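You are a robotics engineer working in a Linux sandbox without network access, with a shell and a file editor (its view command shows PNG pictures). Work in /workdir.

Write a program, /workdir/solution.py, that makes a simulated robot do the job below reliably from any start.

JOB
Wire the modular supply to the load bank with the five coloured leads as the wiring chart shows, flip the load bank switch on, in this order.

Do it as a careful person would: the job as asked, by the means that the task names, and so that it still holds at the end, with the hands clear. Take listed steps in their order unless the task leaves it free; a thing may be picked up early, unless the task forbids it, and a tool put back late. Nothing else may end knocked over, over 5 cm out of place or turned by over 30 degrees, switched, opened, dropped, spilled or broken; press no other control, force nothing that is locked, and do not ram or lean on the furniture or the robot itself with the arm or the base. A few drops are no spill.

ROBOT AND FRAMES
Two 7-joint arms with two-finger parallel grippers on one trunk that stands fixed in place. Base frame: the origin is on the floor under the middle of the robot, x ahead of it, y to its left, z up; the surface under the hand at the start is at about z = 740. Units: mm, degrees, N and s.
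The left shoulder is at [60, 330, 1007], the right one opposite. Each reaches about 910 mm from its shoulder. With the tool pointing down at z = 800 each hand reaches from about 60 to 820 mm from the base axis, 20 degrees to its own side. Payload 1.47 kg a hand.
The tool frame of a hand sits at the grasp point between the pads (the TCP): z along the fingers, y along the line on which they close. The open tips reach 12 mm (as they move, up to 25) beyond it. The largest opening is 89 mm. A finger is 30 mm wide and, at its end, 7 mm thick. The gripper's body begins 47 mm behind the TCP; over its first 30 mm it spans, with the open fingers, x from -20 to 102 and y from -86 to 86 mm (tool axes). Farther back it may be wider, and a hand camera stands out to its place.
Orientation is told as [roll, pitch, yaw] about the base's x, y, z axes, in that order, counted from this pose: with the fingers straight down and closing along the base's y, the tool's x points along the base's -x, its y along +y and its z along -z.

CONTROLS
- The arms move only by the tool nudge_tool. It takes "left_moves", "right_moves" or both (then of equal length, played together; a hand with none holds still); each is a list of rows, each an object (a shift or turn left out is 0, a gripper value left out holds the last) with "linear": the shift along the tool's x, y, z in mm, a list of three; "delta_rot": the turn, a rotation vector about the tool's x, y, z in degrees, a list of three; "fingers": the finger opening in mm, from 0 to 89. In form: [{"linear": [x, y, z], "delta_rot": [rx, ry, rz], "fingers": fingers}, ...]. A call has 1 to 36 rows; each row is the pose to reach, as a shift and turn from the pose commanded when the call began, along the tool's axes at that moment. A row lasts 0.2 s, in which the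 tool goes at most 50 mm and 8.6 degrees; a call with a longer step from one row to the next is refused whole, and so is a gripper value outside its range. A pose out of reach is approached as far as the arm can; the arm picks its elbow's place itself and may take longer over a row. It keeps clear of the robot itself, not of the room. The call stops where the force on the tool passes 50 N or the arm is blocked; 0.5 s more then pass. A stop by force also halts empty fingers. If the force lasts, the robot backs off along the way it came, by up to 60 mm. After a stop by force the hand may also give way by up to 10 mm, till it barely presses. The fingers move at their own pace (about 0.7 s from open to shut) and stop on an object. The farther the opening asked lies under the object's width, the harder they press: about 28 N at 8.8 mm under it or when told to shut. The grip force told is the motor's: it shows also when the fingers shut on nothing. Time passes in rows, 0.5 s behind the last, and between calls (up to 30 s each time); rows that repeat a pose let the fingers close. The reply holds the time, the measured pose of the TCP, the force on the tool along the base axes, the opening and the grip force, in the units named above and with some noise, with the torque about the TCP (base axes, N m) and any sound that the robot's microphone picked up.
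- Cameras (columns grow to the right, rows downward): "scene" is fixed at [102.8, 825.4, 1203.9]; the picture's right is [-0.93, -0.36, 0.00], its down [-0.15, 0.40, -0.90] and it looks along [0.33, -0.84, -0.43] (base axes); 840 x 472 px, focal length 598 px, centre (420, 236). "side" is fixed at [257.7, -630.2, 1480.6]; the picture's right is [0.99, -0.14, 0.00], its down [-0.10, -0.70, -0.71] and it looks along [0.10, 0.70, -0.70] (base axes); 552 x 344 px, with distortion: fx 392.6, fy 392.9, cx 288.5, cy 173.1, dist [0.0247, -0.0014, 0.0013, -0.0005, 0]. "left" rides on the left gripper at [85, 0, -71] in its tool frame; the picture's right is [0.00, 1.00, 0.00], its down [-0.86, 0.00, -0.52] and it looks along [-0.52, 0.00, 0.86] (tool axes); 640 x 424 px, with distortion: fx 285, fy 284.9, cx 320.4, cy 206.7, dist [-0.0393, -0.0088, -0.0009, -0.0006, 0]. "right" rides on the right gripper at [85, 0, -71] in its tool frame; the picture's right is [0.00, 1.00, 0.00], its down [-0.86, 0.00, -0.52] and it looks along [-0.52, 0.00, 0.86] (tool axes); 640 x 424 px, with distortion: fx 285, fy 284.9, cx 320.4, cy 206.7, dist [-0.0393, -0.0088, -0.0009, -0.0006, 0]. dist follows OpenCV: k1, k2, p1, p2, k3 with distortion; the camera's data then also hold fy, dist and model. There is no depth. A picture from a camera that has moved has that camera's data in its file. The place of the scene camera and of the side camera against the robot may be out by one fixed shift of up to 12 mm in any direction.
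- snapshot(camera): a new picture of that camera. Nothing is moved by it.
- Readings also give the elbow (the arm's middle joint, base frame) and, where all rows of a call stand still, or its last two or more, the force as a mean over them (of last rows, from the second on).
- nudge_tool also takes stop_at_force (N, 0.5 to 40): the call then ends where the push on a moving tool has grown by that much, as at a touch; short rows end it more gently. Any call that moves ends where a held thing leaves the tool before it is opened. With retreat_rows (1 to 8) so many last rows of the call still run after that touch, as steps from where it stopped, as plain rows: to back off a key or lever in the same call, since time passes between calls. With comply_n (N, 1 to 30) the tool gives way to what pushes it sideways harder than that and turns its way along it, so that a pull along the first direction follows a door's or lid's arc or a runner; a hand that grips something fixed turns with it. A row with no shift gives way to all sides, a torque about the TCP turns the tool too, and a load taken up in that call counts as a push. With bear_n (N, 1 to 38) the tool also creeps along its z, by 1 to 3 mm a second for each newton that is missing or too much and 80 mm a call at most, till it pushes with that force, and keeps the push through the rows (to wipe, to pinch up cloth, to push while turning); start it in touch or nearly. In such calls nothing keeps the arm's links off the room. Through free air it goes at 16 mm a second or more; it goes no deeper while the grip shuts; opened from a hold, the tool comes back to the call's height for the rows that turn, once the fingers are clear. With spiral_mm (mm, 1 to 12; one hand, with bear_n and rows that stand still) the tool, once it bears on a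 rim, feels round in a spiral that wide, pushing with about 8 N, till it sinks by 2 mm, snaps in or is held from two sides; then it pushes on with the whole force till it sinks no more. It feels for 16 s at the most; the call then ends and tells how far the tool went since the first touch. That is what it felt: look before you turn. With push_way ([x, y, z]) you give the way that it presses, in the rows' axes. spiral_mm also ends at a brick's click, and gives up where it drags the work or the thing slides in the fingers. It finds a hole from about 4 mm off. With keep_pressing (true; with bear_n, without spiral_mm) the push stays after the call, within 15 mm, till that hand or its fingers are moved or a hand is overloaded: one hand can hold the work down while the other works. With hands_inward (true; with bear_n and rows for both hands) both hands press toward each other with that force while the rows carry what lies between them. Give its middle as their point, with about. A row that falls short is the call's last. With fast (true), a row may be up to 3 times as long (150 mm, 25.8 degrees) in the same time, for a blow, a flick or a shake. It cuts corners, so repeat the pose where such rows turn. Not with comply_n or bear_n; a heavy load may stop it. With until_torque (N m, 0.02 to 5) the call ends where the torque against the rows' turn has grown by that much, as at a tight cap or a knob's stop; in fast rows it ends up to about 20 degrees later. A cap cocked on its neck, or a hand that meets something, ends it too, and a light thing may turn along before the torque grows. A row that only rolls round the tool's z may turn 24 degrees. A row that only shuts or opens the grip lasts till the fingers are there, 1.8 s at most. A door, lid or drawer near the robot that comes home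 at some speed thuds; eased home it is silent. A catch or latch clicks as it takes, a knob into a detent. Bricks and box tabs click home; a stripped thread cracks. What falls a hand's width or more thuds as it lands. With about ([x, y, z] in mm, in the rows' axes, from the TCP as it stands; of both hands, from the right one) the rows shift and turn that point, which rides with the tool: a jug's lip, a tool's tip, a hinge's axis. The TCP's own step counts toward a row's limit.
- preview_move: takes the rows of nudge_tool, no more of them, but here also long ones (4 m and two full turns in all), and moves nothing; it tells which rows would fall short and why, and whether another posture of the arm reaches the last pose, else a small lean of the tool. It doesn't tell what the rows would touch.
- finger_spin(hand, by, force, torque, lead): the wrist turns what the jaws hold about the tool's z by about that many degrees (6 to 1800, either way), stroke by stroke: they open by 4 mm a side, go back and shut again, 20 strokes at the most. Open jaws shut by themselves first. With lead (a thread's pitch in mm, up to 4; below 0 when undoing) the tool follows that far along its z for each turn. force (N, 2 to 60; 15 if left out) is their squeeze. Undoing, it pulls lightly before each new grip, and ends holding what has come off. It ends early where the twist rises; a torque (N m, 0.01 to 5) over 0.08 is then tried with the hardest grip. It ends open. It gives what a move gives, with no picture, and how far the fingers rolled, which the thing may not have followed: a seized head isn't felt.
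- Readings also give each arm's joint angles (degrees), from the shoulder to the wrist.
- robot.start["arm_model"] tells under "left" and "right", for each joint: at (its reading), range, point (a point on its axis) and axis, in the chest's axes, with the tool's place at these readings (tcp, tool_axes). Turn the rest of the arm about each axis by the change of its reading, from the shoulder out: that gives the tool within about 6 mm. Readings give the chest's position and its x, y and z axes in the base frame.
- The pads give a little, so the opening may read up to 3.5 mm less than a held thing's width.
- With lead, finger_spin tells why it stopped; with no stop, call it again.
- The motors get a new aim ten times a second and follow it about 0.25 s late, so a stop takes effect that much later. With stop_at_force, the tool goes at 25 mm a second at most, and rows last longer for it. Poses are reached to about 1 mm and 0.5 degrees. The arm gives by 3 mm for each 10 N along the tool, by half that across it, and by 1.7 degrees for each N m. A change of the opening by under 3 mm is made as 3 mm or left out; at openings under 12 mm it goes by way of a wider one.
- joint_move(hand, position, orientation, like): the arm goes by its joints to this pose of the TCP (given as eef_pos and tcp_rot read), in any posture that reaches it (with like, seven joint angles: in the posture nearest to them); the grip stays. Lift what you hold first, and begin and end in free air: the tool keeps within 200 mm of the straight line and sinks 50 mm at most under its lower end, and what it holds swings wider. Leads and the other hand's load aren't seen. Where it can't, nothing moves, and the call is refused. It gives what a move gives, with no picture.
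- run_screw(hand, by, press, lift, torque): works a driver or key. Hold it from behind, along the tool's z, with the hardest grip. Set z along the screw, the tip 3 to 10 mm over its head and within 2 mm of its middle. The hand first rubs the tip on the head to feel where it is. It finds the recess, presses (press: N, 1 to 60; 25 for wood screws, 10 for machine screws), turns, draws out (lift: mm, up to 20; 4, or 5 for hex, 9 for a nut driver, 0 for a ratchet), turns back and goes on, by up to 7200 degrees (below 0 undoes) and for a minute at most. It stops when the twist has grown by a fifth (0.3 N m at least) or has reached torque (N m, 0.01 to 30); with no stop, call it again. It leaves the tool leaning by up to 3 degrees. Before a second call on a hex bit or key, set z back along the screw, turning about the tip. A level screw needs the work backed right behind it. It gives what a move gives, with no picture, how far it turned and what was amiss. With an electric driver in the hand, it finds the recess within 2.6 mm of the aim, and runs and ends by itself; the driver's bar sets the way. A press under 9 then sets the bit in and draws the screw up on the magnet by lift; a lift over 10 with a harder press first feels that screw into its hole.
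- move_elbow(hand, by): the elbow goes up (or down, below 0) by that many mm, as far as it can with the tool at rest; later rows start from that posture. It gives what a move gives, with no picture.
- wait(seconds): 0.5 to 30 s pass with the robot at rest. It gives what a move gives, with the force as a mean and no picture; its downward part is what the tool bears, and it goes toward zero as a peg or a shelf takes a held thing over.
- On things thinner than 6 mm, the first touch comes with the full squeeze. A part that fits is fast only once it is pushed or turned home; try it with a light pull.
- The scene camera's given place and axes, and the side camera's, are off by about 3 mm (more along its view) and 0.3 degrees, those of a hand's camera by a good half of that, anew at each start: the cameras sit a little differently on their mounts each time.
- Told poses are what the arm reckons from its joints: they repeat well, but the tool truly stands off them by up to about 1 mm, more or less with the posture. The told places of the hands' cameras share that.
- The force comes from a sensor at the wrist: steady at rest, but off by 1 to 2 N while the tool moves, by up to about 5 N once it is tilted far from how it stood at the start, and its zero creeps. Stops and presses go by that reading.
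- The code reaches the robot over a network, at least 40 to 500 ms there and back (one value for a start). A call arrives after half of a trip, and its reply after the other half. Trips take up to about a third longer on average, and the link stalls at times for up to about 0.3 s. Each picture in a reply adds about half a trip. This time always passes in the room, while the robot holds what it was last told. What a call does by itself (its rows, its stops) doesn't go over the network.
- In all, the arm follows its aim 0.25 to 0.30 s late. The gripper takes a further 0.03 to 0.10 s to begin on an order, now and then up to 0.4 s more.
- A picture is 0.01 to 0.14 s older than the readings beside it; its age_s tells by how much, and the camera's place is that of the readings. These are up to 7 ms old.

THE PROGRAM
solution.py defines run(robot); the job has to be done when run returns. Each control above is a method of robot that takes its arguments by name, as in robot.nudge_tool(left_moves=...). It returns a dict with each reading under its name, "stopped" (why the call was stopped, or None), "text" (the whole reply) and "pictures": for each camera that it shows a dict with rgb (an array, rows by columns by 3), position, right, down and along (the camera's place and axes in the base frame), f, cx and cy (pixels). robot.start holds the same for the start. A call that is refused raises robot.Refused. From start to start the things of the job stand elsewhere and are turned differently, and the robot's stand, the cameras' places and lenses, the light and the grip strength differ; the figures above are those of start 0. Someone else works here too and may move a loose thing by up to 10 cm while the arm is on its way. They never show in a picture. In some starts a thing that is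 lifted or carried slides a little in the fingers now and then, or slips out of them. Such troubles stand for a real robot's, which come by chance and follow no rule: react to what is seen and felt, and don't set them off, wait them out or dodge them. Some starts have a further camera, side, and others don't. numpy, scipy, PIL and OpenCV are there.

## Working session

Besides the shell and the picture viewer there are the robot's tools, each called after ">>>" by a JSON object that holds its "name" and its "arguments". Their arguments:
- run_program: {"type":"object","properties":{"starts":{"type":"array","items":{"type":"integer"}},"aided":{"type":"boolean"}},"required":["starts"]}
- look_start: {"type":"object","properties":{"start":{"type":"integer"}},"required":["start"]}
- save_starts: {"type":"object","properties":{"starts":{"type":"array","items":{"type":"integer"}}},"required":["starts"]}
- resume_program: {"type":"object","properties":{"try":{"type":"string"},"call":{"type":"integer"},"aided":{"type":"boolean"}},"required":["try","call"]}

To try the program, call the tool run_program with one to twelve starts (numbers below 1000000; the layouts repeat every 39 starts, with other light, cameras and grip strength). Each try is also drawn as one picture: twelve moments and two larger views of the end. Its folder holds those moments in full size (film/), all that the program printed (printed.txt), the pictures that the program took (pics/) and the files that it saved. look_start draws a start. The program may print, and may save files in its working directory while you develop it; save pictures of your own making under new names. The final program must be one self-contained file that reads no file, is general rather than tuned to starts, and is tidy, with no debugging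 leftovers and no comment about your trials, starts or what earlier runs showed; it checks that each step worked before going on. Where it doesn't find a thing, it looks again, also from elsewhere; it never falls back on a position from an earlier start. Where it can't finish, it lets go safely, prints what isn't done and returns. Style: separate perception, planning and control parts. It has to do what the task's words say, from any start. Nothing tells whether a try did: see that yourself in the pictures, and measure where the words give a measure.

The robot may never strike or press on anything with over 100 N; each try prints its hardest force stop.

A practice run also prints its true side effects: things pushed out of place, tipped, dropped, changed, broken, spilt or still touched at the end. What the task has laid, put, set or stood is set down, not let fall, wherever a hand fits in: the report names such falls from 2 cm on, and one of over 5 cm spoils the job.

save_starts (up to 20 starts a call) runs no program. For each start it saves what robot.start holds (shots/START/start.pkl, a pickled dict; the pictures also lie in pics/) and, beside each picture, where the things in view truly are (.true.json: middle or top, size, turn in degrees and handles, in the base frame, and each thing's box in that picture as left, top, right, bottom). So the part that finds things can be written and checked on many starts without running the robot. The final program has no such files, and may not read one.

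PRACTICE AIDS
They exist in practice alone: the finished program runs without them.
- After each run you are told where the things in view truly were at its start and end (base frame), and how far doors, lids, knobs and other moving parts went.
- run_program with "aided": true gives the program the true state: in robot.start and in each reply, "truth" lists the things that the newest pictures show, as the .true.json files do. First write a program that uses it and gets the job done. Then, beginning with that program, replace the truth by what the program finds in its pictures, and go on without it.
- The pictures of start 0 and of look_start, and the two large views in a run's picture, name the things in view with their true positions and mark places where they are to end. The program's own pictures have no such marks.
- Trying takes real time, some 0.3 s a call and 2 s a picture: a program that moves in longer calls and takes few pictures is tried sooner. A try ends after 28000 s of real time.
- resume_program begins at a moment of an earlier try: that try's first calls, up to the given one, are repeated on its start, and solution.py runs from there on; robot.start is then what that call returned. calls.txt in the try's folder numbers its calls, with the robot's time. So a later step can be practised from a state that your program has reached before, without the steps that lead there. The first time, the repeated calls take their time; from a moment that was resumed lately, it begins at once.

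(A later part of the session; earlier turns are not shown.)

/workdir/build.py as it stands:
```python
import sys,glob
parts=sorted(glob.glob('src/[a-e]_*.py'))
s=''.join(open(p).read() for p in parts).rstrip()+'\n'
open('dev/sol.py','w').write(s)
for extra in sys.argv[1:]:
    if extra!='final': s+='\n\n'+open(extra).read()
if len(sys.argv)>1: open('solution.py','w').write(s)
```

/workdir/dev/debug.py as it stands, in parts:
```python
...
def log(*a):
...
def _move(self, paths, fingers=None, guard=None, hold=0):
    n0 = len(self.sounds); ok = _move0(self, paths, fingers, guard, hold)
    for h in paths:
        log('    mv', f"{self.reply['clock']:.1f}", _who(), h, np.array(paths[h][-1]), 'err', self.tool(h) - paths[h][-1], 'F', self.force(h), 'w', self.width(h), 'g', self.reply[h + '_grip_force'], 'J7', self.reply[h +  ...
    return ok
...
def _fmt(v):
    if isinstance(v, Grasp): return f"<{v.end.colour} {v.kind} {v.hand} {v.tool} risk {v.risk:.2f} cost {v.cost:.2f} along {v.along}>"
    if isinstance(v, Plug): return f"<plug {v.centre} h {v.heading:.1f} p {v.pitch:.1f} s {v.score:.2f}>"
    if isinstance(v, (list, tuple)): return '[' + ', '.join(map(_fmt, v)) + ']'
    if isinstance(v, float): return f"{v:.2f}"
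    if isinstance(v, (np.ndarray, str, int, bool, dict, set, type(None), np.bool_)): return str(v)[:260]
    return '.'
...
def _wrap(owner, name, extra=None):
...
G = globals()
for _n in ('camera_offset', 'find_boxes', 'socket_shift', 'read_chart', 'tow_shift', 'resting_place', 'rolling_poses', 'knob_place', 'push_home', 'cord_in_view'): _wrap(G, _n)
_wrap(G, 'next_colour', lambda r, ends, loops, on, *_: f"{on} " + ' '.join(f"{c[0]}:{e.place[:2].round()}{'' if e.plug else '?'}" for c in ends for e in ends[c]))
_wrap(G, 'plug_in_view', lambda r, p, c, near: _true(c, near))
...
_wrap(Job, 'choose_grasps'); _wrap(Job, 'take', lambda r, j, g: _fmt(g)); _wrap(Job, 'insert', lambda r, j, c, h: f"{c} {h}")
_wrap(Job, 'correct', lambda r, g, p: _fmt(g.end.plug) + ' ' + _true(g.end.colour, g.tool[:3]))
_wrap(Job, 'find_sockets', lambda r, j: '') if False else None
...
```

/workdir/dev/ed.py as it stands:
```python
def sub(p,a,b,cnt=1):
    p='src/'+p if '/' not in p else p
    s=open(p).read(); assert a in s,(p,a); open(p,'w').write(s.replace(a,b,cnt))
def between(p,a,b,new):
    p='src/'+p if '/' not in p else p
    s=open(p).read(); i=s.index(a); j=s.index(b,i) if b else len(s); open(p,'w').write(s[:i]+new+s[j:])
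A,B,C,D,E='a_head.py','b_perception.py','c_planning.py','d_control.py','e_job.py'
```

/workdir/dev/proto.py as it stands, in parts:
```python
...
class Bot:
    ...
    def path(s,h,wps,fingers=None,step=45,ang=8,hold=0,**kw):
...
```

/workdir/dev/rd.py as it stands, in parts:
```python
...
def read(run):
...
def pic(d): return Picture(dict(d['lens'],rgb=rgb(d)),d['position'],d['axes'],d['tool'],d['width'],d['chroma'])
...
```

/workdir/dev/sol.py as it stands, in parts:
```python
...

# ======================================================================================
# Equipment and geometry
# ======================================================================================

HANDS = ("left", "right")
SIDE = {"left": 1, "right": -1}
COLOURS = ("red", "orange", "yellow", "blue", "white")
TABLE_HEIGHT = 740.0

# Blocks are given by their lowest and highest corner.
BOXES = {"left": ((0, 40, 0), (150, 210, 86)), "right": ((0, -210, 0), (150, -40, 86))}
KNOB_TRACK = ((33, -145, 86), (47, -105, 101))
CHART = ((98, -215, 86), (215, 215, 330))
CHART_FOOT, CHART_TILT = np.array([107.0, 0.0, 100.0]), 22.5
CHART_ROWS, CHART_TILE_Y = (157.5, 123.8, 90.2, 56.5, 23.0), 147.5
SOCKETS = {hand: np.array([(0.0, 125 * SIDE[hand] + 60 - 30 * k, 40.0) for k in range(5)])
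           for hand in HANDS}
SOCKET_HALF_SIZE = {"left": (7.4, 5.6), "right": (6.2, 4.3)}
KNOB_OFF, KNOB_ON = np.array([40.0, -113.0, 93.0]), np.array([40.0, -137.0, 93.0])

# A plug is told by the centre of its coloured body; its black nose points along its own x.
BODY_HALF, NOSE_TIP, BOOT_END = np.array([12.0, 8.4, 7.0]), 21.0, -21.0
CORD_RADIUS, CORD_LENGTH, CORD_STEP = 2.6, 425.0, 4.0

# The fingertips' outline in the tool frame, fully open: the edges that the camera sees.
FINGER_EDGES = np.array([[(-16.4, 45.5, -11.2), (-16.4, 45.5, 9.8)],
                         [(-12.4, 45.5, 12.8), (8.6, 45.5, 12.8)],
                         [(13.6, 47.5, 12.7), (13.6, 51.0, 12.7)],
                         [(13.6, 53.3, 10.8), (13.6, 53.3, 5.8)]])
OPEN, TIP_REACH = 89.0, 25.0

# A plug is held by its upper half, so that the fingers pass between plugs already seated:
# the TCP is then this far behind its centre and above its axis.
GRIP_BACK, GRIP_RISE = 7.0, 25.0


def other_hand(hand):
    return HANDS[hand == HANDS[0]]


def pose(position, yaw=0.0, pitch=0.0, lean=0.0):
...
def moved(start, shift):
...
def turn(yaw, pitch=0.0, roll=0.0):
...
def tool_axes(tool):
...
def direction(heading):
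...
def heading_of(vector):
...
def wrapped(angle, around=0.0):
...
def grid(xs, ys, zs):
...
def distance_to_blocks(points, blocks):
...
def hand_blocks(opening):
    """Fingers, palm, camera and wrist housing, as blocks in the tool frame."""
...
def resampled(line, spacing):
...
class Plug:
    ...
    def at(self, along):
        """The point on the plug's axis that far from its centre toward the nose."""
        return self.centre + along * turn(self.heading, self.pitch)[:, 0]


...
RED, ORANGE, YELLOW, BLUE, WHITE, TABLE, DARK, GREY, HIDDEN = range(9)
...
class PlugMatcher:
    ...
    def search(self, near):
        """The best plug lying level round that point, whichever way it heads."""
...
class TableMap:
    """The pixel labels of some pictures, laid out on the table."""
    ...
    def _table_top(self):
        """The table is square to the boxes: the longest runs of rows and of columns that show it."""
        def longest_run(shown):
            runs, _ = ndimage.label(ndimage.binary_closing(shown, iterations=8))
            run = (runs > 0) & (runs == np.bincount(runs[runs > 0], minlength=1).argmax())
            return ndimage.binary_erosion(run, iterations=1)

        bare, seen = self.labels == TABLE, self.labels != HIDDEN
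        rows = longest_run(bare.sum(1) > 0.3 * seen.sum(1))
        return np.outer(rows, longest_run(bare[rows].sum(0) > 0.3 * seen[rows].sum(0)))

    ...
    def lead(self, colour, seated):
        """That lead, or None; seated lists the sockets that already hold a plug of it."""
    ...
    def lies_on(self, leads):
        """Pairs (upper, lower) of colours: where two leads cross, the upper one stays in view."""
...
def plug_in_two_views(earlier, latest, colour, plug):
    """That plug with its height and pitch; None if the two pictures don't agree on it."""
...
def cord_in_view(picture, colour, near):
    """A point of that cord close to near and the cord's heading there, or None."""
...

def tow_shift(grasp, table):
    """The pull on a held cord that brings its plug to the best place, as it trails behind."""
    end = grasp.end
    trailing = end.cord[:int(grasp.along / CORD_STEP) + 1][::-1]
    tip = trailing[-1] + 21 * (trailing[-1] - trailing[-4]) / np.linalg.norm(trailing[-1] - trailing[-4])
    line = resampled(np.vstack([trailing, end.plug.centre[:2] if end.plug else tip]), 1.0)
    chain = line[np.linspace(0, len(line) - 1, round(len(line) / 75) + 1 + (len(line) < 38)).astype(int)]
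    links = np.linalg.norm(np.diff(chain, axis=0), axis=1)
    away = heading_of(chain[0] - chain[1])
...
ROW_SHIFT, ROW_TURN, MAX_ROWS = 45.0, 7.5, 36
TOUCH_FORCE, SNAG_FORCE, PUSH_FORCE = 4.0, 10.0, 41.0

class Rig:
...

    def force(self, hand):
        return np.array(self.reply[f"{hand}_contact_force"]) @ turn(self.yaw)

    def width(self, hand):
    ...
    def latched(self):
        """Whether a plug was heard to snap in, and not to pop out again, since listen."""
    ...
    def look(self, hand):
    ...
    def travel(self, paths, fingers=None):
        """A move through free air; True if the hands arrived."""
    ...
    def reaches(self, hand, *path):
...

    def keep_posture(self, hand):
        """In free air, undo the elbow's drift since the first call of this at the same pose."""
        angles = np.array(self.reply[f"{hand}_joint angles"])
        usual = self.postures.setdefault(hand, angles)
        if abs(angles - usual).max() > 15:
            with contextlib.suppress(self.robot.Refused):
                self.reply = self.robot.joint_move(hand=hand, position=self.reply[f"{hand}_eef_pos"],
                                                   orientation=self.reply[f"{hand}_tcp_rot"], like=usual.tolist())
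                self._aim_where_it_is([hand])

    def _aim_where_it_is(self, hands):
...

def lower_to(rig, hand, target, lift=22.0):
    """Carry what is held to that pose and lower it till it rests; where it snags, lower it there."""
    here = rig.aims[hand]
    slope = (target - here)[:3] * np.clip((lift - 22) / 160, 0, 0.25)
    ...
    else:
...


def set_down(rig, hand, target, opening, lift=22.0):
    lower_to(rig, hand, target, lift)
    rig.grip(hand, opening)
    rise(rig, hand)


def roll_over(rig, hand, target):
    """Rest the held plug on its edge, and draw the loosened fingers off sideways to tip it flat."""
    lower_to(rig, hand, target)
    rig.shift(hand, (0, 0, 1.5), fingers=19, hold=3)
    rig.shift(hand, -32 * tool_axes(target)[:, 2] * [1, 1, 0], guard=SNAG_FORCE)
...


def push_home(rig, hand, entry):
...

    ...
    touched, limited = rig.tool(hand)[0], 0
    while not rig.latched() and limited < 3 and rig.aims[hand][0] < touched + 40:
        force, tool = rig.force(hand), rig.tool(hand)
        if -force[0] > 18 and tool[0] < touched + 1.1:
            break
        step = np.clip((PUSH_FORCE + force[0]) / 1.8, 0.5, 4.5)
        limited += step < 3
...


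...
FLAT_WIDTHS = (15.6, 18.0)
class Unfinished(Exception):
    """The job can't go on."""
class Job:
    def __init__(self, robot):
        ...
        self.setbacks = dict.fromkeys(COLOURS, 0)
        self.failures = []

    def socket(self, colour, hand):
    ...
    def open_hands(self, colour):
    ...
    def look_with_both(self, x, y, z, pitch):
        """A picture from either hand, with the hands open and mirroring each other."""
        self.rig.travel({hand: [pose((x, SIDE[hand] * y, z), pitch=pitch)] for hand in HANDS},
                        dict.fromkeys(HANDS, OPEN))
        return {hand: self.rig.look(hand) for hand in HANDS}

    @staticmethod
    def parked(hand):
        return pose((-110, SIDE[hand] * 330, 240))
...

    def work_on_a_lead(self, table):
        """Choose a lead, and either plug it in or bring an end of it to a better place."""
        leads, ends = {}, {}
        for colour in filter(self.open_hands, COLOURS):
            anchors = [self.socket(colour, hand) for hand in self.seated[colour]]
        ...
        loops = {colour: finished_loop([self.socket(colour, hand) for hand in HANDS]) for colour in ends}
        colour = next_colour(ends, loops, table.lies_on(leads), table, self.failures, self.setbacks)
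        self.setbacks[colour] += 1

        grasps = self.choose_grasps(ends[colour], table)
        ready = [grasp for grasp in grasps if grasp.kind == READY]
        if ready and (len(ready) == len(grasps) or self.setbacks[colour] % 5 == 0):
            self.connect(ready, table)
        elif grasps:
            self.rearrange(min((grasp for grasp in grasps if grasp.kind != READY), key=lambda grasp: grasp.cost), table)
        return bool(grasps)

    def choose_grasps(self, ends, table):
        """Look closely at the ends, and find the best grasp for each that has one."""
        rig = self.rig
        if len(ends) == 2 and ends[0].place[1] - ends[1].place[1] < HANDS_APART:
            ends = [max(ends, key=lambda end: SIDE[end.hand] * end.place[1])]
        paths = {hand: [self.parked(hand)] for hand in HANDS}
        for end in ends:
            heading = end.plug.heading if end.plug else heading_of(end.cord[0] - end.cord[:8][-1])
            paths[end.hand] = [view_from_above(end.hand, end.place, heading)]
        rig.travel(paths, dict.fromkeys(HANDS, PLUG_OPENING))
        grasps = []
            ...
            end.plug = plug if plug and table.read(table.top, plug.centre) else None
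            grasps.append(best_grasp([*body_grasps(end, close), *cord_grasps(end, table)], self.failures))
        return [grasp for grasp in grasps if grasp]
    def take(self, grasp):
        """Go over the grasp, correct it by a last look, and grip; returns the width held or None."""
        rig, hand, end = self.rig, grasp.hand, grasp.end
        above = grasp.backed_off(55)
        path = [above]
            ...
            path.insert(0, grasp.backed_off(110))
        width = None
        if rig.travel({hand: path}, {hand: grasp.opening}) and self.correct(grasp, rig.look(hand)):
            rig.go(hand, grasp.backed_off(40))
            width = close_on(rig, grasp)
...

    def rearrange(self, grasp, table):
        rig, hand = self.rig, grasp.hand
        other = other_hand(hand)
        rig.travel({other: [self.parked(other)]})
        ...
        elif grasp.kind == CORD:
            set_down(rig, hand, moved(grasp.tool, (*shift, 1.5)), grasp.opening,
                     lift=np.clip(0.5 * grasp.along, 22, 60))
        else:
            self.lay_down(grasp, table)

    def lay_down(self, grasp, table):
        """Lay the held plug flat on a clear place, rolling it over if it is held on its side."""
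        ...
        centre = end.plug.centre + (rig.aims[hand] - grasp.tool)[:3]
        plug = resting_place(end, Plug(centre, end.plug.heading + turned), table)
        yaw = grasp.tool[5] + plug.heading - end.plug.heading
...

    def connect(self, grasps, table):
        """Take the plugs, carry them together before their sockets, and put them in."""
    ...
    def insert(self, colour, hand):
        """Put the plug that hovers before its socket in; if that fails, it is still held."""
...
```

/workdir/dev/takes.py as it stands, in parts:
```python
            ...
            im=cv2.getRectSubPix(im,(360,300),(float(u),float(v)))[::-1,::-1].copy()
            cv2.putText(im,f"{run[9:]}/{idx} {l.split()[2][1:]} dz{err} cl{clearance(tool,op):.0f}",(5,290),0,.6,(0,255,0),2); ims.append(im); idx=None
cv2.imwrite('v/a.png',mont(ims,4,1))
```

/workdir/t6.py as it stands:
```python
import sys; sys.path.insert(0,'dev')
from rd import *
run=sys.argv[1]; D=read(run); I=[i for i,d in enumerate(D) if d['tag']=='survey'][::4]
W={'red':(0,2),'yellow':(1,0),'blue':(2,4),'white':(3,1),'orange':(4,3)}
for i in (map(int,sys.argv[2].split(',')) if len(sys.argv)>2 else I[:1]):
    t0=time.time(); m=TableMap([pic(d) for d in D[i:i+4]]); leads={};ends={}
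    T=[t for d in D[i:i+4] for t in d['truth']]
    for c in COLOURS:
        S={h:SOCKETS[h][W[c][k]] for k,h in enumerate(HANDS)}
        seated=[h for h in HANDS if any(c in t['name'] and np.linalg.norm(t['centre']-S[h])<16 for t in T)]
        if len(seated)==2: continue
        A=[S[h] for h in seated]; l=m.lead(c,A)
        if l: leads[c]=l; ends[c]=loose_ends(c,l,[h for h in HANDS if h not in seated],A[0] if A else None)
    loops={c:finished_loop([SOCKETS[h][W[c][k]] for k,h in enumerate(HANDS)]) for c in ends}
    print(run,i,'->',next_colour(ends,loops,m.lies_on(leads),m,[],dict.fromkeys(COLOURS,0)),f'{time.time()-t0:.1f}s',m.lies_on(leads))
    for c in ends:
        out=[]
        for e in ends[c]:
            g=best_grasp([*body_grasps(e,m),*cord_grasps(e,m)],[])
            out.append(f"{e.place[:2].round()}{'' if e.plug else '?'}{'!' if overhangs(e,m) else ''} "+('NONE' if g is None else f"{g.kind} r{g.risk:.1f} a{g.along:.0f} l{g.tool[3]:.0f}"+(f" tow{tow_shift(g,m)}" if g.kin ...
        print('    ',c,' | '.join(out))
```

```bash
cd /workdir && cp -r src /tmp/src_v1 && python3 - <<'EOF'
import sys; sys.path.insert(0,'dev')
from ed import *
open('src/'+C,'w').write('''
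# ======================================================================================
# Planning
# ======================================================================================

# A READY grasp can put the plug straight in; the others serve to bring it to a better place.
READY, BODY, CORD = "ready", "body", "cord"
PLUG_OPENING, CORD_OPENING = 26.0, 18.0
CARRY_HEIGHT, TRAVEL_HEIGHT = 84.0, 135.0
HANDS_APART, ROLLING_LEAN = 320.0, 51.0
# With its wrist any nearer the shoulder, an arm folds up and swings its elbow into the room.
WRIST_BACK, LEAST_REACH = 247.0, 200.0


@dataclass
class End:
    """A loose end of a lead, with the hand that is to plug it in."""
    colour: str
    hand: str
    cord: np.ndarray
    plug: Plug = None
    anchor: np.ndarray = None
    picture: Picture = None

    @property
    def place(self):
        return self.plug.centre if self.plug else np.array([*self.cord[0], BODY_HALF[2]])

    @property
    def heading(self):
        return self.plug.heading if self.plug else heading_of(self.cord[0] - self.cord[:8][-1])


@dataclass
class Grasp:
    """A way to take an end: risk tells how much is in the way, along how far back it holds."""
    end: End
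    kind: str
    hand: str
    tool: np.ndarray
    effort: float
    risk: float
    along: float

    @property
    def opening(self):
        return CORD_OPENING if self.kind == CORD else PLUG_OPENING

    def backed_off(self, distance):
        return moved(self.tool, -distance * tool_axes(self.tool)[:, 2])


@functools.cache
def hand_points(opening):
    spread = lambda low, high: np.linspace(low, high, int((high - low) // 14) + 2)
    return np.concatenate([grid(*map(spread, low, high)) for low, high in hand_blocks(opening)])


def wrist_yaw(hand, heading):
    """The yaw at which that hand's wrist reaches that heading, or None."""
    yaw = wrapped(heading, around=SIDE[hand] * 120)
    return yaw if -15 <= SIDE[hand] * yaw <= 250 else None


def body_grip(plug, yaw, back=GRIP_BACK, lean=0.0):
    """The tool's pose for holding that plug; a leaning hand keeps its lower tip off the table."""
    tool = pose(plug.at(-back), yaw, plug.pitch * direction(yaw - plug.heading)[0], lean)
    rise = GRIP_RISE + (0.6 if abs(lean) > 14 else 0)
    return moved(tool, -rise * tool_axes(tool)[:, 2])


def under_fingers(tool, inner, outer, half_width=17):
    """Points under either finger, between these distances from the middle."""
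    across = np.arange(inner, outer, 1.5)
    patch = grid(np.arange(-half_width, half_width + 1, 2), np.r_[-across, across], [TIP_REACH])
    return tool[:3] + patch @ tool_axes(tool).T


def share_of_others(table, points, colour):
    """The share of these points at which the table map shows another lead."""
    labels = table.read(table.labels, points)
    return ((labels <= WHITE) & (labels != COLOURS.index(colour))).mean()


def share_of_things(table, points):
    labels = table.read(table.labels, points)
    return ((labels <= WHITE) | (labels == DARK)).mean()


def body_risk(table, colour, plug, tool, back):
    """How much lies under the fingers, on the plug, or across the cord that they also hold."""
    tips, side = under_fingers(tool, 12, 21), direction(plug.heading + 90)
    plugs = table.read(table.bulky, tips)
    risk = (2.5 * share_of_things(table, tips) + 10 * (table.read(table.labels, tips) == DARK).mean()
            + 20 * ((plugs != TABLE) & (plugs != COLOURS.index(colour))).mean())
    if plug.centre[2] < 10:
        body = plug.at(np.arange(max(-11, -back - 16), min(12, 17 - back)))
        risk += min(2.5, 20 * share_of_others(table, body[:, None] + np.outer([-5, 0, 5], side), colour))
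    if back != GRIP_BACK:
        behind = plug.at(np.arange(-back - 16, -back + 17))
        risk += min(2.5, 12 * share_of_others(table, behind[:, None] + np.outer([-10, 10], side), colour))
    return risk


def body_grasps(end, table):
    if end.plug is None or end.plug.centre[2] < 2:
        return
    for reverse, lean, back in itertools.product((0, 180), (0, -10, 10, -18, 18), (GRIP_BACK, 18, -4, -16)):
        yaw = wrist_yaw(end.hand, end.heading + reverse)
        if yaw is None:
            continue
        tool = body_grip(end.plug, yaw, back, lean)
        ready = not reverse and not lean and back == GRIP_BACK
        effort = 0 if ready else 1.2 + 0.01 * abs(lean) + 0.01 * abs(back - GRIP_BACK)
        risk = body_risk(table, end.colour, end.plug, tool, back)
        yield Grasp(end, READY if ready else BODY, end.hand, tool, effort, risk, back)


def cord_grasps(end, table):
    cord, own = end.cord, COLOURS.index(end.colour)
    for index, askew, reverse in itertools.product(range(6, len(cord) - 8, 2), (0, -11, 11, -22, 22), (0, 180)):
        along, piece = index * CORD_STEP, cord[index - 4:index + 5]
        if end.anchor is not None and np.linalg.norm(cord[index] - end.anchor[:2]) < 110:
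            continue
        hand = end.hand if SIDE[end.hand] * cord[index, 1] > -60 else other_hand(end.hand)
        yaw = wrist_yaw(hand, heading_of(piece[0] - piece[-1]) + askew + reverse)
        if yaw is None:
            continue
        tool = pose((*cord[index], TIP_REACH), yaw)
        if not table.read(table.top, tool[:3] - [15, 0, 0]):
            continue
        between = under_fingers(tool, 0.7, 7)
        effort = (1.6 + 0.004 * along + 0.002 * abs(abs(yaw) - 90) + 0.01 * abs(askew)
                  + 0.01 * max(0, 130 - (len(cord) - index) * CORD_STEP))
        risk = (16 * share_of_things(table, under_fingers(tool, 7, 19))
                + 16 * (share_of_things(table, between) - (table.read(table.labels, between) == own).mean())
                + 10 * (table.read(table.bulky, under_fingers(tool, 16, 25, 10)) != TABLE).mean()
                + 2 * (table.read(table.labels, piece) != own).mean())
        yield Grasp(end, CORD, hand, tool, effort, risk, along)


def trailed_plugs(grasp, shifts):
    """Where the plug ends up, trailing like the last link of a chain, for each pull on the cord."""
    end = grasp.end
    trailing = end.cord[:int(grasp.along / CORD_STEP) + 1][::-1]
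    tip = end.place if end.plug else end.place - BOOT_END * direction(end.heading)
    line = resampled(np.vstack([trailing, tip[:2]]), 1.0)
    joints = np.linspace(0, len(line) - 1, max(2, round(len(line) / 75) + 1)).astype(int)
    chains = np.repeat(line[joints][None], len(shifts), 0)
    links = np.linalg.norm(np.diff(line[joints], axis=0), axis=1)
    for share in np.linspace(0, 1, 30):
        chains[:, 0] = line[0] + share * shifts
        for k, link in enumerate(links):
            lag = chains[:, k + 1] - chains[:, k]
            chains[:, k + 1] = chains[:, k] + link * lag / np.linalg.norm(lag, axis=1, keepdims=True)
    return [Plug(np.array([*chain[-1], BODY_HALF[2]]), heading_of(chain[-1] - chain[-2])) for chain in chains]


def loose_ends(colour, lead, open_hands, anchor):
    """The lead's loose ends; of two, the one more to the left goes to the supply."""
    if len(open_hands) == 1:
        return [End(colour, open_hands[0], lead.cord, lead.plugs[0], anchor)]
    ends = [End(colour, None, lead.cord, lead.plugs[0]), End(colour, None, lead.cord[::-1], lead.plugs[1])]
    ends.sort(key=lambda end: -end.place[1])
    for end, hand in zip(ends, HANDS):
        end.hand = hand
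    return ends


def finished_loop(sockets):
    """About where a cord will lie once it joins these two sockets."""
    middle, half = np.mean(sockets, 0), abs(sockets[0][1] - sockets[1][1]) / 2
    depth = np.sqrt(2 * (CORD_LENGTH / np.pi) ** 2 - half ** 2)
    angles = np.linspace(0, np.pi, 80)
    return np.stack([-33 - depth * np.sin(angles), middle[1] + half * np.cos(angles)], 1)


class Planner:
    """Decides what to take and where to bring it, from one look over the table."""

    def __init__(self, table, shoulders, failures):
        self.table, self.shoulders, self.failures = table, shoulders, failures

    def clearance(self, tool, opening=PLUG_OPENING):
        """How far the hand stays from the boxes, the switch and the chart, and from the shoulders."""
        points = tool[:3] + hand_points(opening) @ tool_axes(tool).T
        wrist = tool[:3] - WRIST_BACK * tool_axes(tool)[:, 2]
        return min(distance_to_blocks(points, (*BOXES.values(), KNOB_TRACK, CHART)).min(),
                   np.linalg.norm((wrist - self.shoulders)[:, :2], axis=1).min() - LEAST_REACH)

    def bad_record(self, colour, kind, tool):
        """Each failed grasp of that lead at the same place counts against a new one."""
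        return sum(1.5 if failed.kind == kind else 0.3 for failed in self.failures
                   if failed.end.colour == colour and np.linalg.norm(failed.tool[:3] - tool[:3]) < 14)

    def cost(self, grasp):
        return grasp.effort + grasp.risk + self.bad_record(grasp.end.colour, grasp.kind, grasp.tool)

    def best_grasp(self, end, close=None):
        """The cheapest grasp that has room, or None; close is a finer map round the plug."""
        grasps = sorted([*body_grasps(end, close or self.table), *cord_grasps(end, self.table)], key=self.cost)
        return next((grasp for grasp in grasps if self.clearance(grasp.tool, grasp.opening) > 3), None)

    def view_from_above(self, end):
        """A pose that puts the hand's camera nearly straight over that end."""
        yaws = [wrist_yaw(end.hand, end.heading), wrist_yaw(end.hand, end.heading + 180)]
        yaw = next(yaw for yaw in yaws if yaw is not None)
        views = [pose((*(end.place + ahead * direction(yaw) + [aside, 0, 0])[:2], TRAVEL_HEIGHT), yaw)
                 for aside in (0, 30, -30, 60, -60, 100, -100) for ahead in (55, 25, 0)]
        return max(views, key=lambda view: min(self.clearance(view), 8))

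    def overhangs(self, end):
        """Whether that end lies at the table's edge or hangs over it."""
        return not self.table.read(self.table.top, end.place + grid([-18, 18], [-18, 18], [0])).all()

    def next_colour(self, ends, loops, lies_on, setbacks):
        """The lead to do next: one that might fall, else upper ones and those that are free to be
        taken, but none whose loop would bury a loose plug."""
        def hindrance(end):
            grasp = self.best_grasp(end)
            return min(grasp.risk, 3) if grasp else 3

        def cramped(end):
            return end.plug and end.place[0] > -120 and self.clearance(body_grip(end.plug, end.heading)) < 3

        def harm(first, later):
            buried = sum(np.exp(-(np.linalg.norm(loops[first] - end.place[:2], axis=1).min() / 28) ** 2)
                         for end in ends[later])
            nearer = ends[later][0].cord[:, 0].mean() > ends[first][0].cord[:, 0].mean()
            return (2.0 * ((later, first) in lies_on) + 2.0 * buried + 0.7 * nearer
                    + 1.2 * any(map(cramped, ends[later])) + 1.5 * (len(ends[later]) < len(ends[first])))

        def reluctance(colour):
            return (2.0 * max(0, max(map(hindrance, ends[colour])) - 0.5) + max(0, setbacks[colour] - 3)
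                    - 12 * any(map(self.overhangs, ends[colour])))

        def cost(order):
            return firsts[order[0]] + sum(harms[pair] for pair in itertools.combinations(order, 2))

        harms = {pair: harm(*pair) for pair in itertools.permutations(ends, 2)}
        firsts = {colour: reluctance(colour) for colour in ends}
        return min(itertools.permutations(ends), key=cost)[0]

    def awkwardness(self, end, plug):
        """How hard it would be to take that end's plug if it lay like this."""
        table, tool = self.table, body_grip(plug, plug.heading)
        around = plug.centre + grid(np.arange(-36, 33, 4), np.arange(-28, 29, 4), [0]) @ turn(plug.heading).T
        margin = plug.centre + grid([-45, 45], [-45, 45], [0])
        x, y = plug.centre[:2]
        return (2.0 * (wrist_yaw(end.hand, plug.heading) is None)
                + 2.0 * np.clip((14 - self.clearance(tool)) / 10, 0, None) ** 0.5
                + 16 * share_of_others(table, around, end.colour)
                + 5 * share_of_others(table, under_fingers(tool, 0.7, 25, 21), end.colour)
                + self.bad_record(end.colour, READY, tool) + 8 * (~table.read(table.top, margin)).mean()
                + max(0, x + 30) / 50 + max(0, -SIDE[end.hand] * y) / 60 + max(0, abs(y) - 400) / 60)

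    def resting_place(self, end, plug):
        """A clear place near by to lay a held plug, with a heading that suits its hand."""
        natural = wrapped(SIDE[end.hand] * 70 - plug.heading)
        headings = {plug.heading, plug.heading + np.clip(natural, -60, 60)}
        far_end = end.cord[-1] if end.anchor is None else end.anchor[:2]
        span = max(CORD_LENGTH - 20, np.linalg.norm(plug.centre[:2] - far_end))

        def cost(other):
            stretch = max(0, np.linalg.norm(other.centre[:2] - far_end) - span)
            return (self.awkwardness(end, other) + np.linalg.norm(other.centre - plug.centre) / 140
                    + stretch / (60 if end.anchor is None else 3) + abs(other.heading - plug.heading) / 150)

        shifts = grid(np.arange(-135, 136, 15), SIDE[end.hand] * np.arange(-90, 241, 30), [0])
        return min((Plug(np.array([*plug.centre[:2], BODY_HALF[2]]) + shift, heading)
                    for shift in shifts for heading in headings), key=cost)

    def rolling_poses(self, plug, yaw, back):
        """Poses that rest a plug, held on its side, so far over on its edge that it will fall flat."""
        def clutter(tool):
            lying = tool[:3] + grid([-15, 0, 15], [0], np.arange(-70, 0, 4)) @ tool_axes(tool).T
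            return 10 * share_of_things(self.table, lying) - 0.1 * tool_axes(tool)[0, 2]

        on_edge = Plug(plug.centre + [0, 0, 1], plug.heading)
        poses = [body_grip(on_edge, yaw, back, lean) for lean in (-ROLLING_LEAN, ROLLING_LEAN)]
        return sorted((tool for tool in poses if self.clearance(tool) > 8), key=clutter)

    def tow_shift(self, grasp):
        """The pull on a held cord that brings its plug to the best place, or None."""
        end, table = grasp.end, self.table
        away = heading_of(grasp.tool[:2] - end.cord[max(0, int((grasp.along - 75) / CORD_STEP))])
        shifts = np.array([length * direction(away + angle) for length in range(50, 201, 30)
                           for angle in range(-90, 91, 15)])

        def possible(shift):
            target = grasp.tool[:3] + shift
            slack = end.anchor is None or np.linalg.norm((target - end.anchor)[:2]) < CORD_LENGTH - grasp.along
            return (slack and table.read(table.top, target - [50, 0, 0]) and SIDE[grasp.hand] * target[1] > -170
                    and all(self.clearance(moved(grasp.tool, share * shift), CORD_OPENING) > 2
                            for share in (0.15, 0.3, 0.5, 1)))

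        costs = [self.awkwardness(end, plug) + np.linalg.norm(shift) / 120 if possible(shift) else np.inf
                 for shift, plug in zip(shifts, trailed_plugs(grasp, shifts[:, :2]))]
        return shifts[np.argmin(costs)] if np.isfinite(min(costs)) else None

    def correct(self, grasp, picture):
        """Fit the grasp to a last picture; False if the lead no longer lies as planned."""
        end, tool = grasp.end, grasp.tool
        if grasp.kind == CORD:
            seen = cord_in_view(picture, end.colour, tool[:3])
            if seen is None:
                return False
            place, heading = seen
            across = direction(heading + 90)
            centred = moved(tool, across * ((place - tool[:2]) @ across[:2]))
            aligned = pose(centred[:3], tool[5] + np.clip(wrapped(2 * (heading - tool[5])) / 2, -15, 15))
            choices = aligned, centred
        else:
            plug = plug_in_two_views(end.picture, picture, end.colour, end.plug)
            if plug is None:
                return False
            yaw, end.plug = tool[5] + plug.heading - end.heading, plug
            choices = (body_grip(plug, yaw, grasp.along, tool[3]),
                       body_grip(Plug(plug.at(-grasp.along), plug.heading), yaw, 0, tool[3]))
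        grasp.tool = max(choices, key=lambda choice: min(self.clearance(choice, grasp.opening), 3))
        return self.clearance(grasp.tool, grasp.opening) > 1


def entry_pose(plug, tool, socket):
    """The tool's pose that puts the held plug's nose level at the socket's mouth, or None."""
    pitch = np.clip(tool[4] - plug.pitch, -15, 5)
    if abs(plug.pitch + pitch - tool[4]) > 6:
        return None
    nose = turn(0, pitch - tool[4]) @ turn(-tool[5]) @ (plug.at(NOSE_TIP) - tool[:3])
    entry = pose(socket - nose * [1, 0, 1], pitch=pitch)
    # A hand that would brush the neighbouring plugs uses some of the socket's play.
    return moved(entry, (0, 0, np.clip(socket[2] + GRIP_RISE - entry[2], 0, 1.2)))


def carry_path(tool, socket):
    """From a grasp on the table to just above and before the socket, low over the other leads."""
    lifted = moved(tool, -12 * direction(tool[5]))
    lifted[0], lifted[2] = min(lifted[0], -50), CARRY_HEIGHT
    hover = pose((socket[0] - GRIP_BACK - NOSE_TIP - 16, socket[1], CARRY_HEIGHT))
    return [moved(tool, (0, 0, 14)), lifted, hover]

''')
sub(A,'''        return self.centre + along * turn(self.heading, self.pitch)[:, 0]''','''        return self.centre + np.multiply.outer(along, turn(self.heading, self.pitch)[:, 0])''')
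sub(B,'''        rows = longest_run(bare.sum(1) > 0.3 * seen.sum(1))
''','''        rows = longest_run(bare.sum(1) > 0.3 * np.maximum(seen.sum(1), 600 / self.CELL))
''')
sub(D,'''    def force(self, hand):''','''    def shoulders(self):
        start = self.robot.start
        points = np.array([start["arm_model"][hand]["point"][0] for hand in HANDS])
        return (start["chest position"] + points @ start["chest axes"] - self.origin) @ turn(self.yaw)

    def force(self, hand):''')
sub(D,'''    while not rig.latched() and limited < 3 and rig.aims[hand][0] < touched + 40:
        force, tool = rig.force(hand), rig.tool(hand)
        if -force[0] > 18 and tool[0] < touched + 1.1:
            break
''','''    for _ in range(10):
        force, tool = rig.force(hand), rig.tool(hand)
        missed = -force[0] > 18 and tool[0] < touched + 1.1
        if rig.latched() or missed or limited == 3 or rig.width(hand) < 12:
            break
''')
# job
sub(E,'''        self.failures = []
''','''        self.failures, self.planner = [], None
''')
sub(E,'''    def work_on_a_lead(self, table):
        """Choose a lead, and either plug it in or bring an end of it to a better place."""
''','''    def work_on_a_lead(self, table):
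        """Choose a lead, and either plug it in or bring an end of it to a better place."""
        self.planner = Planner(table, self.rig.shoulders(), self.failures)
''')
sub(E,'''next_colour(ends, loops, table.lies_on(leads), table, self.failures, self.setbacks)''','''self.planner.next_colour(ends, loops, table.lies_on(leads), self.setbacks)''')
sub(E,'''self.choose_grasps(ends[colour], table)''','''self.choose_grasps(ends[colour])''')
sub(E,'''self.connect(ready, table)''','''self.connect(ready)''')
sub(E,'''self.rearrange(min((grasp for grasp in grasps if grasp.kind != READY), key=lambda grasp: grasp.cost), table)''','''self.rearrange(min((grasp for grasp in grasps if grasp.kind != READY), key=self.planner.cost))''')
sub(E,'''    def choose_grasps(self, ends, table):
        """Look closely at the ends, and find the best grasp for each that has one."""
        rig = self.rig
''','''    def choose_grasps(self, ends):
        """Look closely at the ends, and find the best grasp for each that has one."""
        rig, table = self.rig, self.planner.table
''')
sub(E,'''        paths = {hand: [self.parked(hand)] for hand in HANDS}
        for end in ends:
            heading = end.plug.heading if end.plug else heading_of(end.cord[0] - end.cord[:8][-1])
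            paths[end.hand] = [view_from_above(end.hand, end.place, heading)]
''','''        paths = {hand: [self.parked(hand)] for hand in HANDS}
        paths.update({end.hand: [self.planner.view_from_above(end)] for end in ends})
''')
sub(E,'''best_grasp([*body_grasps(end, close), *cord_grasps(end, table)], self.failures)''','''self.planner.best_grasp(end, close)''')
sub(E,'''        rig, hand, end = self.rig, grasp.hand, grasp.end
        above''','''        rig, hand = self.rig, grasp.hand
        above''')
sub(E,'''self.correct(grasp, rig.look(hand))''','''self.planner.correct(grasp, rig.look(hand))''')
between(E,'''    @staticmethod
    def correct(''','''    def rearrange(''','')
sub(E,'def rearrange(self, grasp, table)','def rearrange(self, grasp)')
sub(E,'tow_shift(grasp, table)','self.planner.tow_shift(grasp)')
sub(E,'moved(grasp.tool, (*shift, 1.5))','moved(grasp.tool, shift + [0, 0, 1.5])')
sub(E,'self.lay_down(grasp, table)','self.lay_down(grasp)',9)
sub(E,'def lay_down(self, grasp, table)','def lay_down(self, grasp)')
sub(E,'def connect(self, grasps, table)','def connect(self, grasps)')
between(E,'''        plug = resting_place(''','''    def connect(''','''        plug = self.planner.resting_place(end, Plug(centre, end.heading + turned))
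        yaw = grasp.tool[5] + plug.heading - end.heading
        lift = np.clip(0.3 * np.linalg.norm(plug.centre - centre), 22, 50)
        on_its_side = rig.width(hand) < FLAT_WIDTHS[0]
        rolls = [tool for tool in self.planner.rolling_poses(plug, yaw, grasp.along)
                 if on_its_side and rig.reaches(hand, moved(tool, (0, 0, lift)), tool)]
        if rolls:
            roll_over(rig, hand, rolls[self.setbacks[end.colour] // 4 % len(rolls)], lift)
        else:
            set_down(rig, hand, body_grip(plug, yaw, grasp.along, grasp.tool[3]), PLUG_OPENING, lift)

''')
sub(D,'def lower_to(rig, hand, target, lift=22.0)','def lower_to(rig, hand, target, lift)')
sub(D,'def set_down(rig, hand, target, opening, lift=22.0)','def set_down(rig, hand, target, opening, lift)')
sub(D,'def roll_over(rig, hand, target)','def roll_over(rig, hand, target, lift)')
sub(D,'''    lower_to(rig, hand, target)
    rig.shift(hand, (0, 0, 1.5)''','''    lower_to(rig, hand, target, lift)
    rig.shift(hand, (0, 0, 1.5)''')
# debug
P='dev/debug.py'
sub(P,"cost {v.cost:.2f}","cost {v.effort + v.risk:.2f}")
sub(P,"for _n in ('camera_offset', 'find_boxes', 'socket_shift', 'read_chart', 'tow_shift', 'resting_place', 'rolling_poses', 'knob_place', 'push_home', 'cord_in_view'): _wrap(G, _n)","for _n in ('camera_offset', 'find_boxes', 'socket_shift', 'read_chart', 'knob_place', 'push_home', 'cord_in_view'): _wrap(G, _n)\nfor _n in ('tow_shift', 'resting_place', 'rolling_poses'): _wrap(Planner, _n)")
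sub(P,"_wrap(G, 'next_colour', lambda r, ends,","_wrap(Planner, 'next_colour', lambda r, s, ends,")
sub(P,"_wrap(Job, 'correct', lambda r, g, p:","_wrap(Planner, 'correct', lambda r, s, g, p:")
sub(P,"'J7', self.reply[h + '_joint angles'][6],","'J4', self.reply[h + '_joint angles'][3], 'J7', self.reply[h + '_joint angles'][6], 'E', np.array(self.reply[h + '_elbow']).round(),")
open('t6.py','w').write('''import sys; sys.path.insert(0,'dev')
from rd import *
import re
W={'red':(0,2),'yellow':(1,0),'blue':(2,4),'white':(3,1),'orange':(4,3)}
def shoulders(run):
    end=[l for l in open(f'runs/{run}/log.txt') if l.startswith('END')][0]
    o=np.array(list(map(float,re.search(r'origin \\[(.*?)\\]',end)[1].split()))); return np.array([[60,330,1007],[60,-330,1007]])-o
if __name__=='__main__':
  run=sys.argv[1]; D=read(run); I=[i for i,d in enumerate(D) if d['tag']=='survey'][::4]
  for i in (map(int,sys.argv[2].split(',')) if len(sys.argv)>2 else I[:1]):
    t0=time.time(); m=TableMap([pic(d) for d in D[i:i+4]]); leads={};ends={}; pl=Planner(m,shoulders(run),[])
    T=[t for d in D[i:i+4] for t in d['truth']]
    for c in COLOURS:
        S={h:SOCKETS[h][W[c][k]] for k,h in enumerate(HANDS)}
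        seated=[h for h in HANDS if any(c in t['name'] and np.linalg.norm(t['centre']-S[h])<16 for t in T)]
        if len(seated)==2: continue
        A=[S[h] for h in seated]; l=m.lead(c,A)
        if l: leads[c]=l; ends[c]=loose_ends(c,l,[h for h in HANDS if h not in seated],A[0] if A else None)
    loops={c:finished_loop([SOCKETS[h][W[c][k]] for k,h in enumerate(HANDS)]) for c in ends}
    print(run,i,'->',pl.next_colour(ends,loops,m.lies_on(leads),dict.fromkeys(COLOURS,0)),f'{time.time()-t0:.1f}s',m.lies_on(leads))
    for c in ends:
        out=[]
        for e in ends[c]:
            g=pl.best_grasp(e); t1=time.time()
            r=pl.resting_place(e,e.plug) if g is not None and g.kind==BODY else None
            out.append(f"{e.place[:2].round()}{'' if e.plug else '?'}{'!' if pl.overhangs(e) else ''} "+('NONE' if g is None else f"{g.kind} r{g.risk:.1f} a{g.along:.0f} l{g.tool[3]:.0f}"+(f" tow{pl.tow_shift(g)}" if g.kind==CORD else '')+(f" rest{r.centre[:2].round()} h{r.heading:.0f} {time.time()-t1:.1f}s" if r else '')))
        print('    ',c,' | '.join(out))
''')
sub('dev/takes.py'," cl{clearance(tool,op):.0f}","")
EOF
python3 build.py dev/debug.py; for r in 013_start15 013_start13 013_start27 013_start5 013_start17; do python3 t6.py $r; done
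```

```text
013_start15 9 -> white 1.5s {('white', 'yellow'), ('white', 'red')}
     red [-51. 230.] body r0.0 a7 l-18 rest[-51. 260.] h89 0.3s | [ -73. -234.] ready r0.0 a7 l0
     orange [-261.  167.] ready r0.0 a7 l0 | [-262. -298.] body r0.0 a7 l-10 rest[-232. -268.] h268 0.3s
     yellow [-100.  301.] ready r0.0 a7 l0 | [-112. -161.] ready r0.2 a7 l0
     blue [-168.  207.] ready r0.2 a7 l0 | [-128. -255.] ready r0.0 a7 l0
     white [-167.  293.] ready r0.0 a7 l0 | [ -48. -157.] body r0.2 a-4 l18 rest[-183. -157.] h284 0.3s
013_start13 9 -> white 1.5s {('yellow', 'orange'), ('yellow', 'blue'), ('blue', 'white'), ('yellow', 'red'), ('red', 'blue')}
     red [-76. 107.] ready r0.2 a7 l0 | [-214. -336.] ready r0.0 a7 l0
     orange [-246.  310.] body r0.0 a7 l10 rest[-201.  310.] h91 0.3s | [-227. -156.] ready r0.0 a7 l0
     yellow [-56. 282.] ready r0.0 a7 l0 | [-250.  -88.] ready r0.5 a7 l0
     blue [-145.  213.] ready r0.0 a7 l0 | [ -84. -243.] ready r0.0 a7 l0
     white [-32. 163.] cord r0.0 a128 l0 tow[-118.3 -122.1    0. ] | [-145. -284.] ready r0.0 a7 l0
013_start27 9 -> blue 1.5s {('white', 'orange'), ('yellow', 'white'), ('white', 'blue')}
     red [-13. 260.] ready r0.0 a7 l0 | [ -45. -207.] body r0.0 a-16 l10 rest[ -75. -207.] h290 0.3s
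     orange [-226.  286.] ready r0.0 a7 l0 | [-176. -179.] ready r0.0 a7 l0
     yellow [-100.  298.] ready r0.0 a7 l0 | [ -98. -160.] ready r0.0 a7 l0
     blue [-288.   38.]?! cord r0.0 a48 l0 tow[192.3 -54.8   0. ] | [-242. -363.] ready r0.0 a7 l0
     white [-57. 331.] ready r0.0 a7 l0 | [-223.  -86.] ready r0.4 a7 l0
013_start5 9 -> yellow 1.5s set()
     red [-55. 273.] ready r0.0 a7 l0 | [ -67. -194.] ready r0.0 a7 l0
     orange [-246.  239.] ready r0.0 a7 l0 | [-234. -227.] ready r0.0 a7 l0
     yellow [-48. 169.] cord r0.0 a160 l0 tow[-195.4  -42.6    0. ] | [  -9. -297.] ready r0.1 a7 l0
     blue [-150.  174.] ready r0.0 a7 l0 | [ -97. -290.] ready r0.0 a7 l0
     white [-186.  229.] ready r0.0 a7 l0 | [-182. -237.] ready r0.0 a7 l0
013_start17 9 -> yellow 1.5s set()
     red [-52. 169.] body r0.1 a7 l-18 rest[-127.  139.] h94 0.3s | [ -31. -295.] ready r0.0 a7 l0
     orange [-242.  218.] ready r0.0 a7 l0 | [-234. -246.] ready r0.0 a7 l0
     yellow [ -4. 338.] ready r0.1 a7 l0 | [ -23. -125.] cord r0.3 a96 l0 tow[-140.     2.1    0. ]
     blue [-71. 242.] ready r0.0 a7 l0 | [-136. -218.] ready r0.0 a7 l0
     white [-184.  285.] ready r0.0 a7 l0 | [-197. -179.] ready r0.0 a7 l0
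```

```bash
cd /workdir && python3 - <<'EOF'
import sys; sys.path.insert(0,'dev')
from ed import *
sub(E,'''        self.rig.travel({hand: [pose((x, SIDE[hand] * y, z), pitch=pitch)] for hand in HANDS},
                        dict.fromkeys(HANDS, OPEN))
        return {hand: self.rig.look(hand) for hand in HANDS}
''','''        rig, paths = self.rig, {hand: [pose((x, SIDE[hand] * y, z), pitch=pitch)] for hand in HANDS}
        for _ in range(3):
            if rig.travel(paths, dict.fromkeys(HANDS, OPEN)) or not rig.reply["stopped"]:
                return {hand: rig.look(hand) for hand in HANDS}
            for hand in HANDS:
                rig.lift_elbow(hand)
                rig.shift(hand, (0, 0, 30))
        raise Unfinished("an arm is blocked")
''')
sub(D,'''    def keep_posture(self, hand):''','''    def lift_elbow(self, hand):
        """Raise an elbow that has sunk toward the height of the furniture behind the robot."""
        if self.reply[f"{hand}_elbow"][2] < LOWEST_ELBOW:
            with contextlib.suppress(self.robot.Refused):
                self.reply = self.robot.move_elbow(hand=hand, by=LOWEST_ELBOW + 60 - self.reply[f"{hand}_elbow"][2])
                self._aim_where_it_is([hand])

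    def keep_posture(self, hand):''')
sub(D,'''TOUCH_FORCE, SNAG''','''LOWEST_ELBOW = 1100.0
TOUCH_FORCE, SNAG''')
sub(E,'''        width = None
        if rig.travel(''','''        width = None
        rig.lift_elbow(hand)
        if rig.travel(''')
EOF
python3 build.py dev/debug.py; cat > dev/elb.py <<'EOF'
import sys,re,numpy as np
for run in sys.argv[1:]:
    out=[]
    for h in ('left','right'):
        R=[]
        for l in open(f'runs/{run}/log.txt'):
            m=re.match(r' +mv (\S+) (\S+) '+h+r' .*J4 (\S+) J7 (\S+) E \[(.*?)\]',l)
            if m: R.append([float(m[1]),float(m[3]),float(m[4]),*map(float,m[5].split())])
        R=np.array(R); k=R[:,5].argmin(); j=R[:,3].argmin()
        out.append(f"{h[0]} J4max {R[:,1].max():.0f} lowest {R[k,3:].astype(int)}@{R[k,0]:.0f} back {R[j,3:].astype(int)}@{R[j,0]:.0f}")
    print(run,' | '.join(out))
EOF
```

```text
(no output)
```

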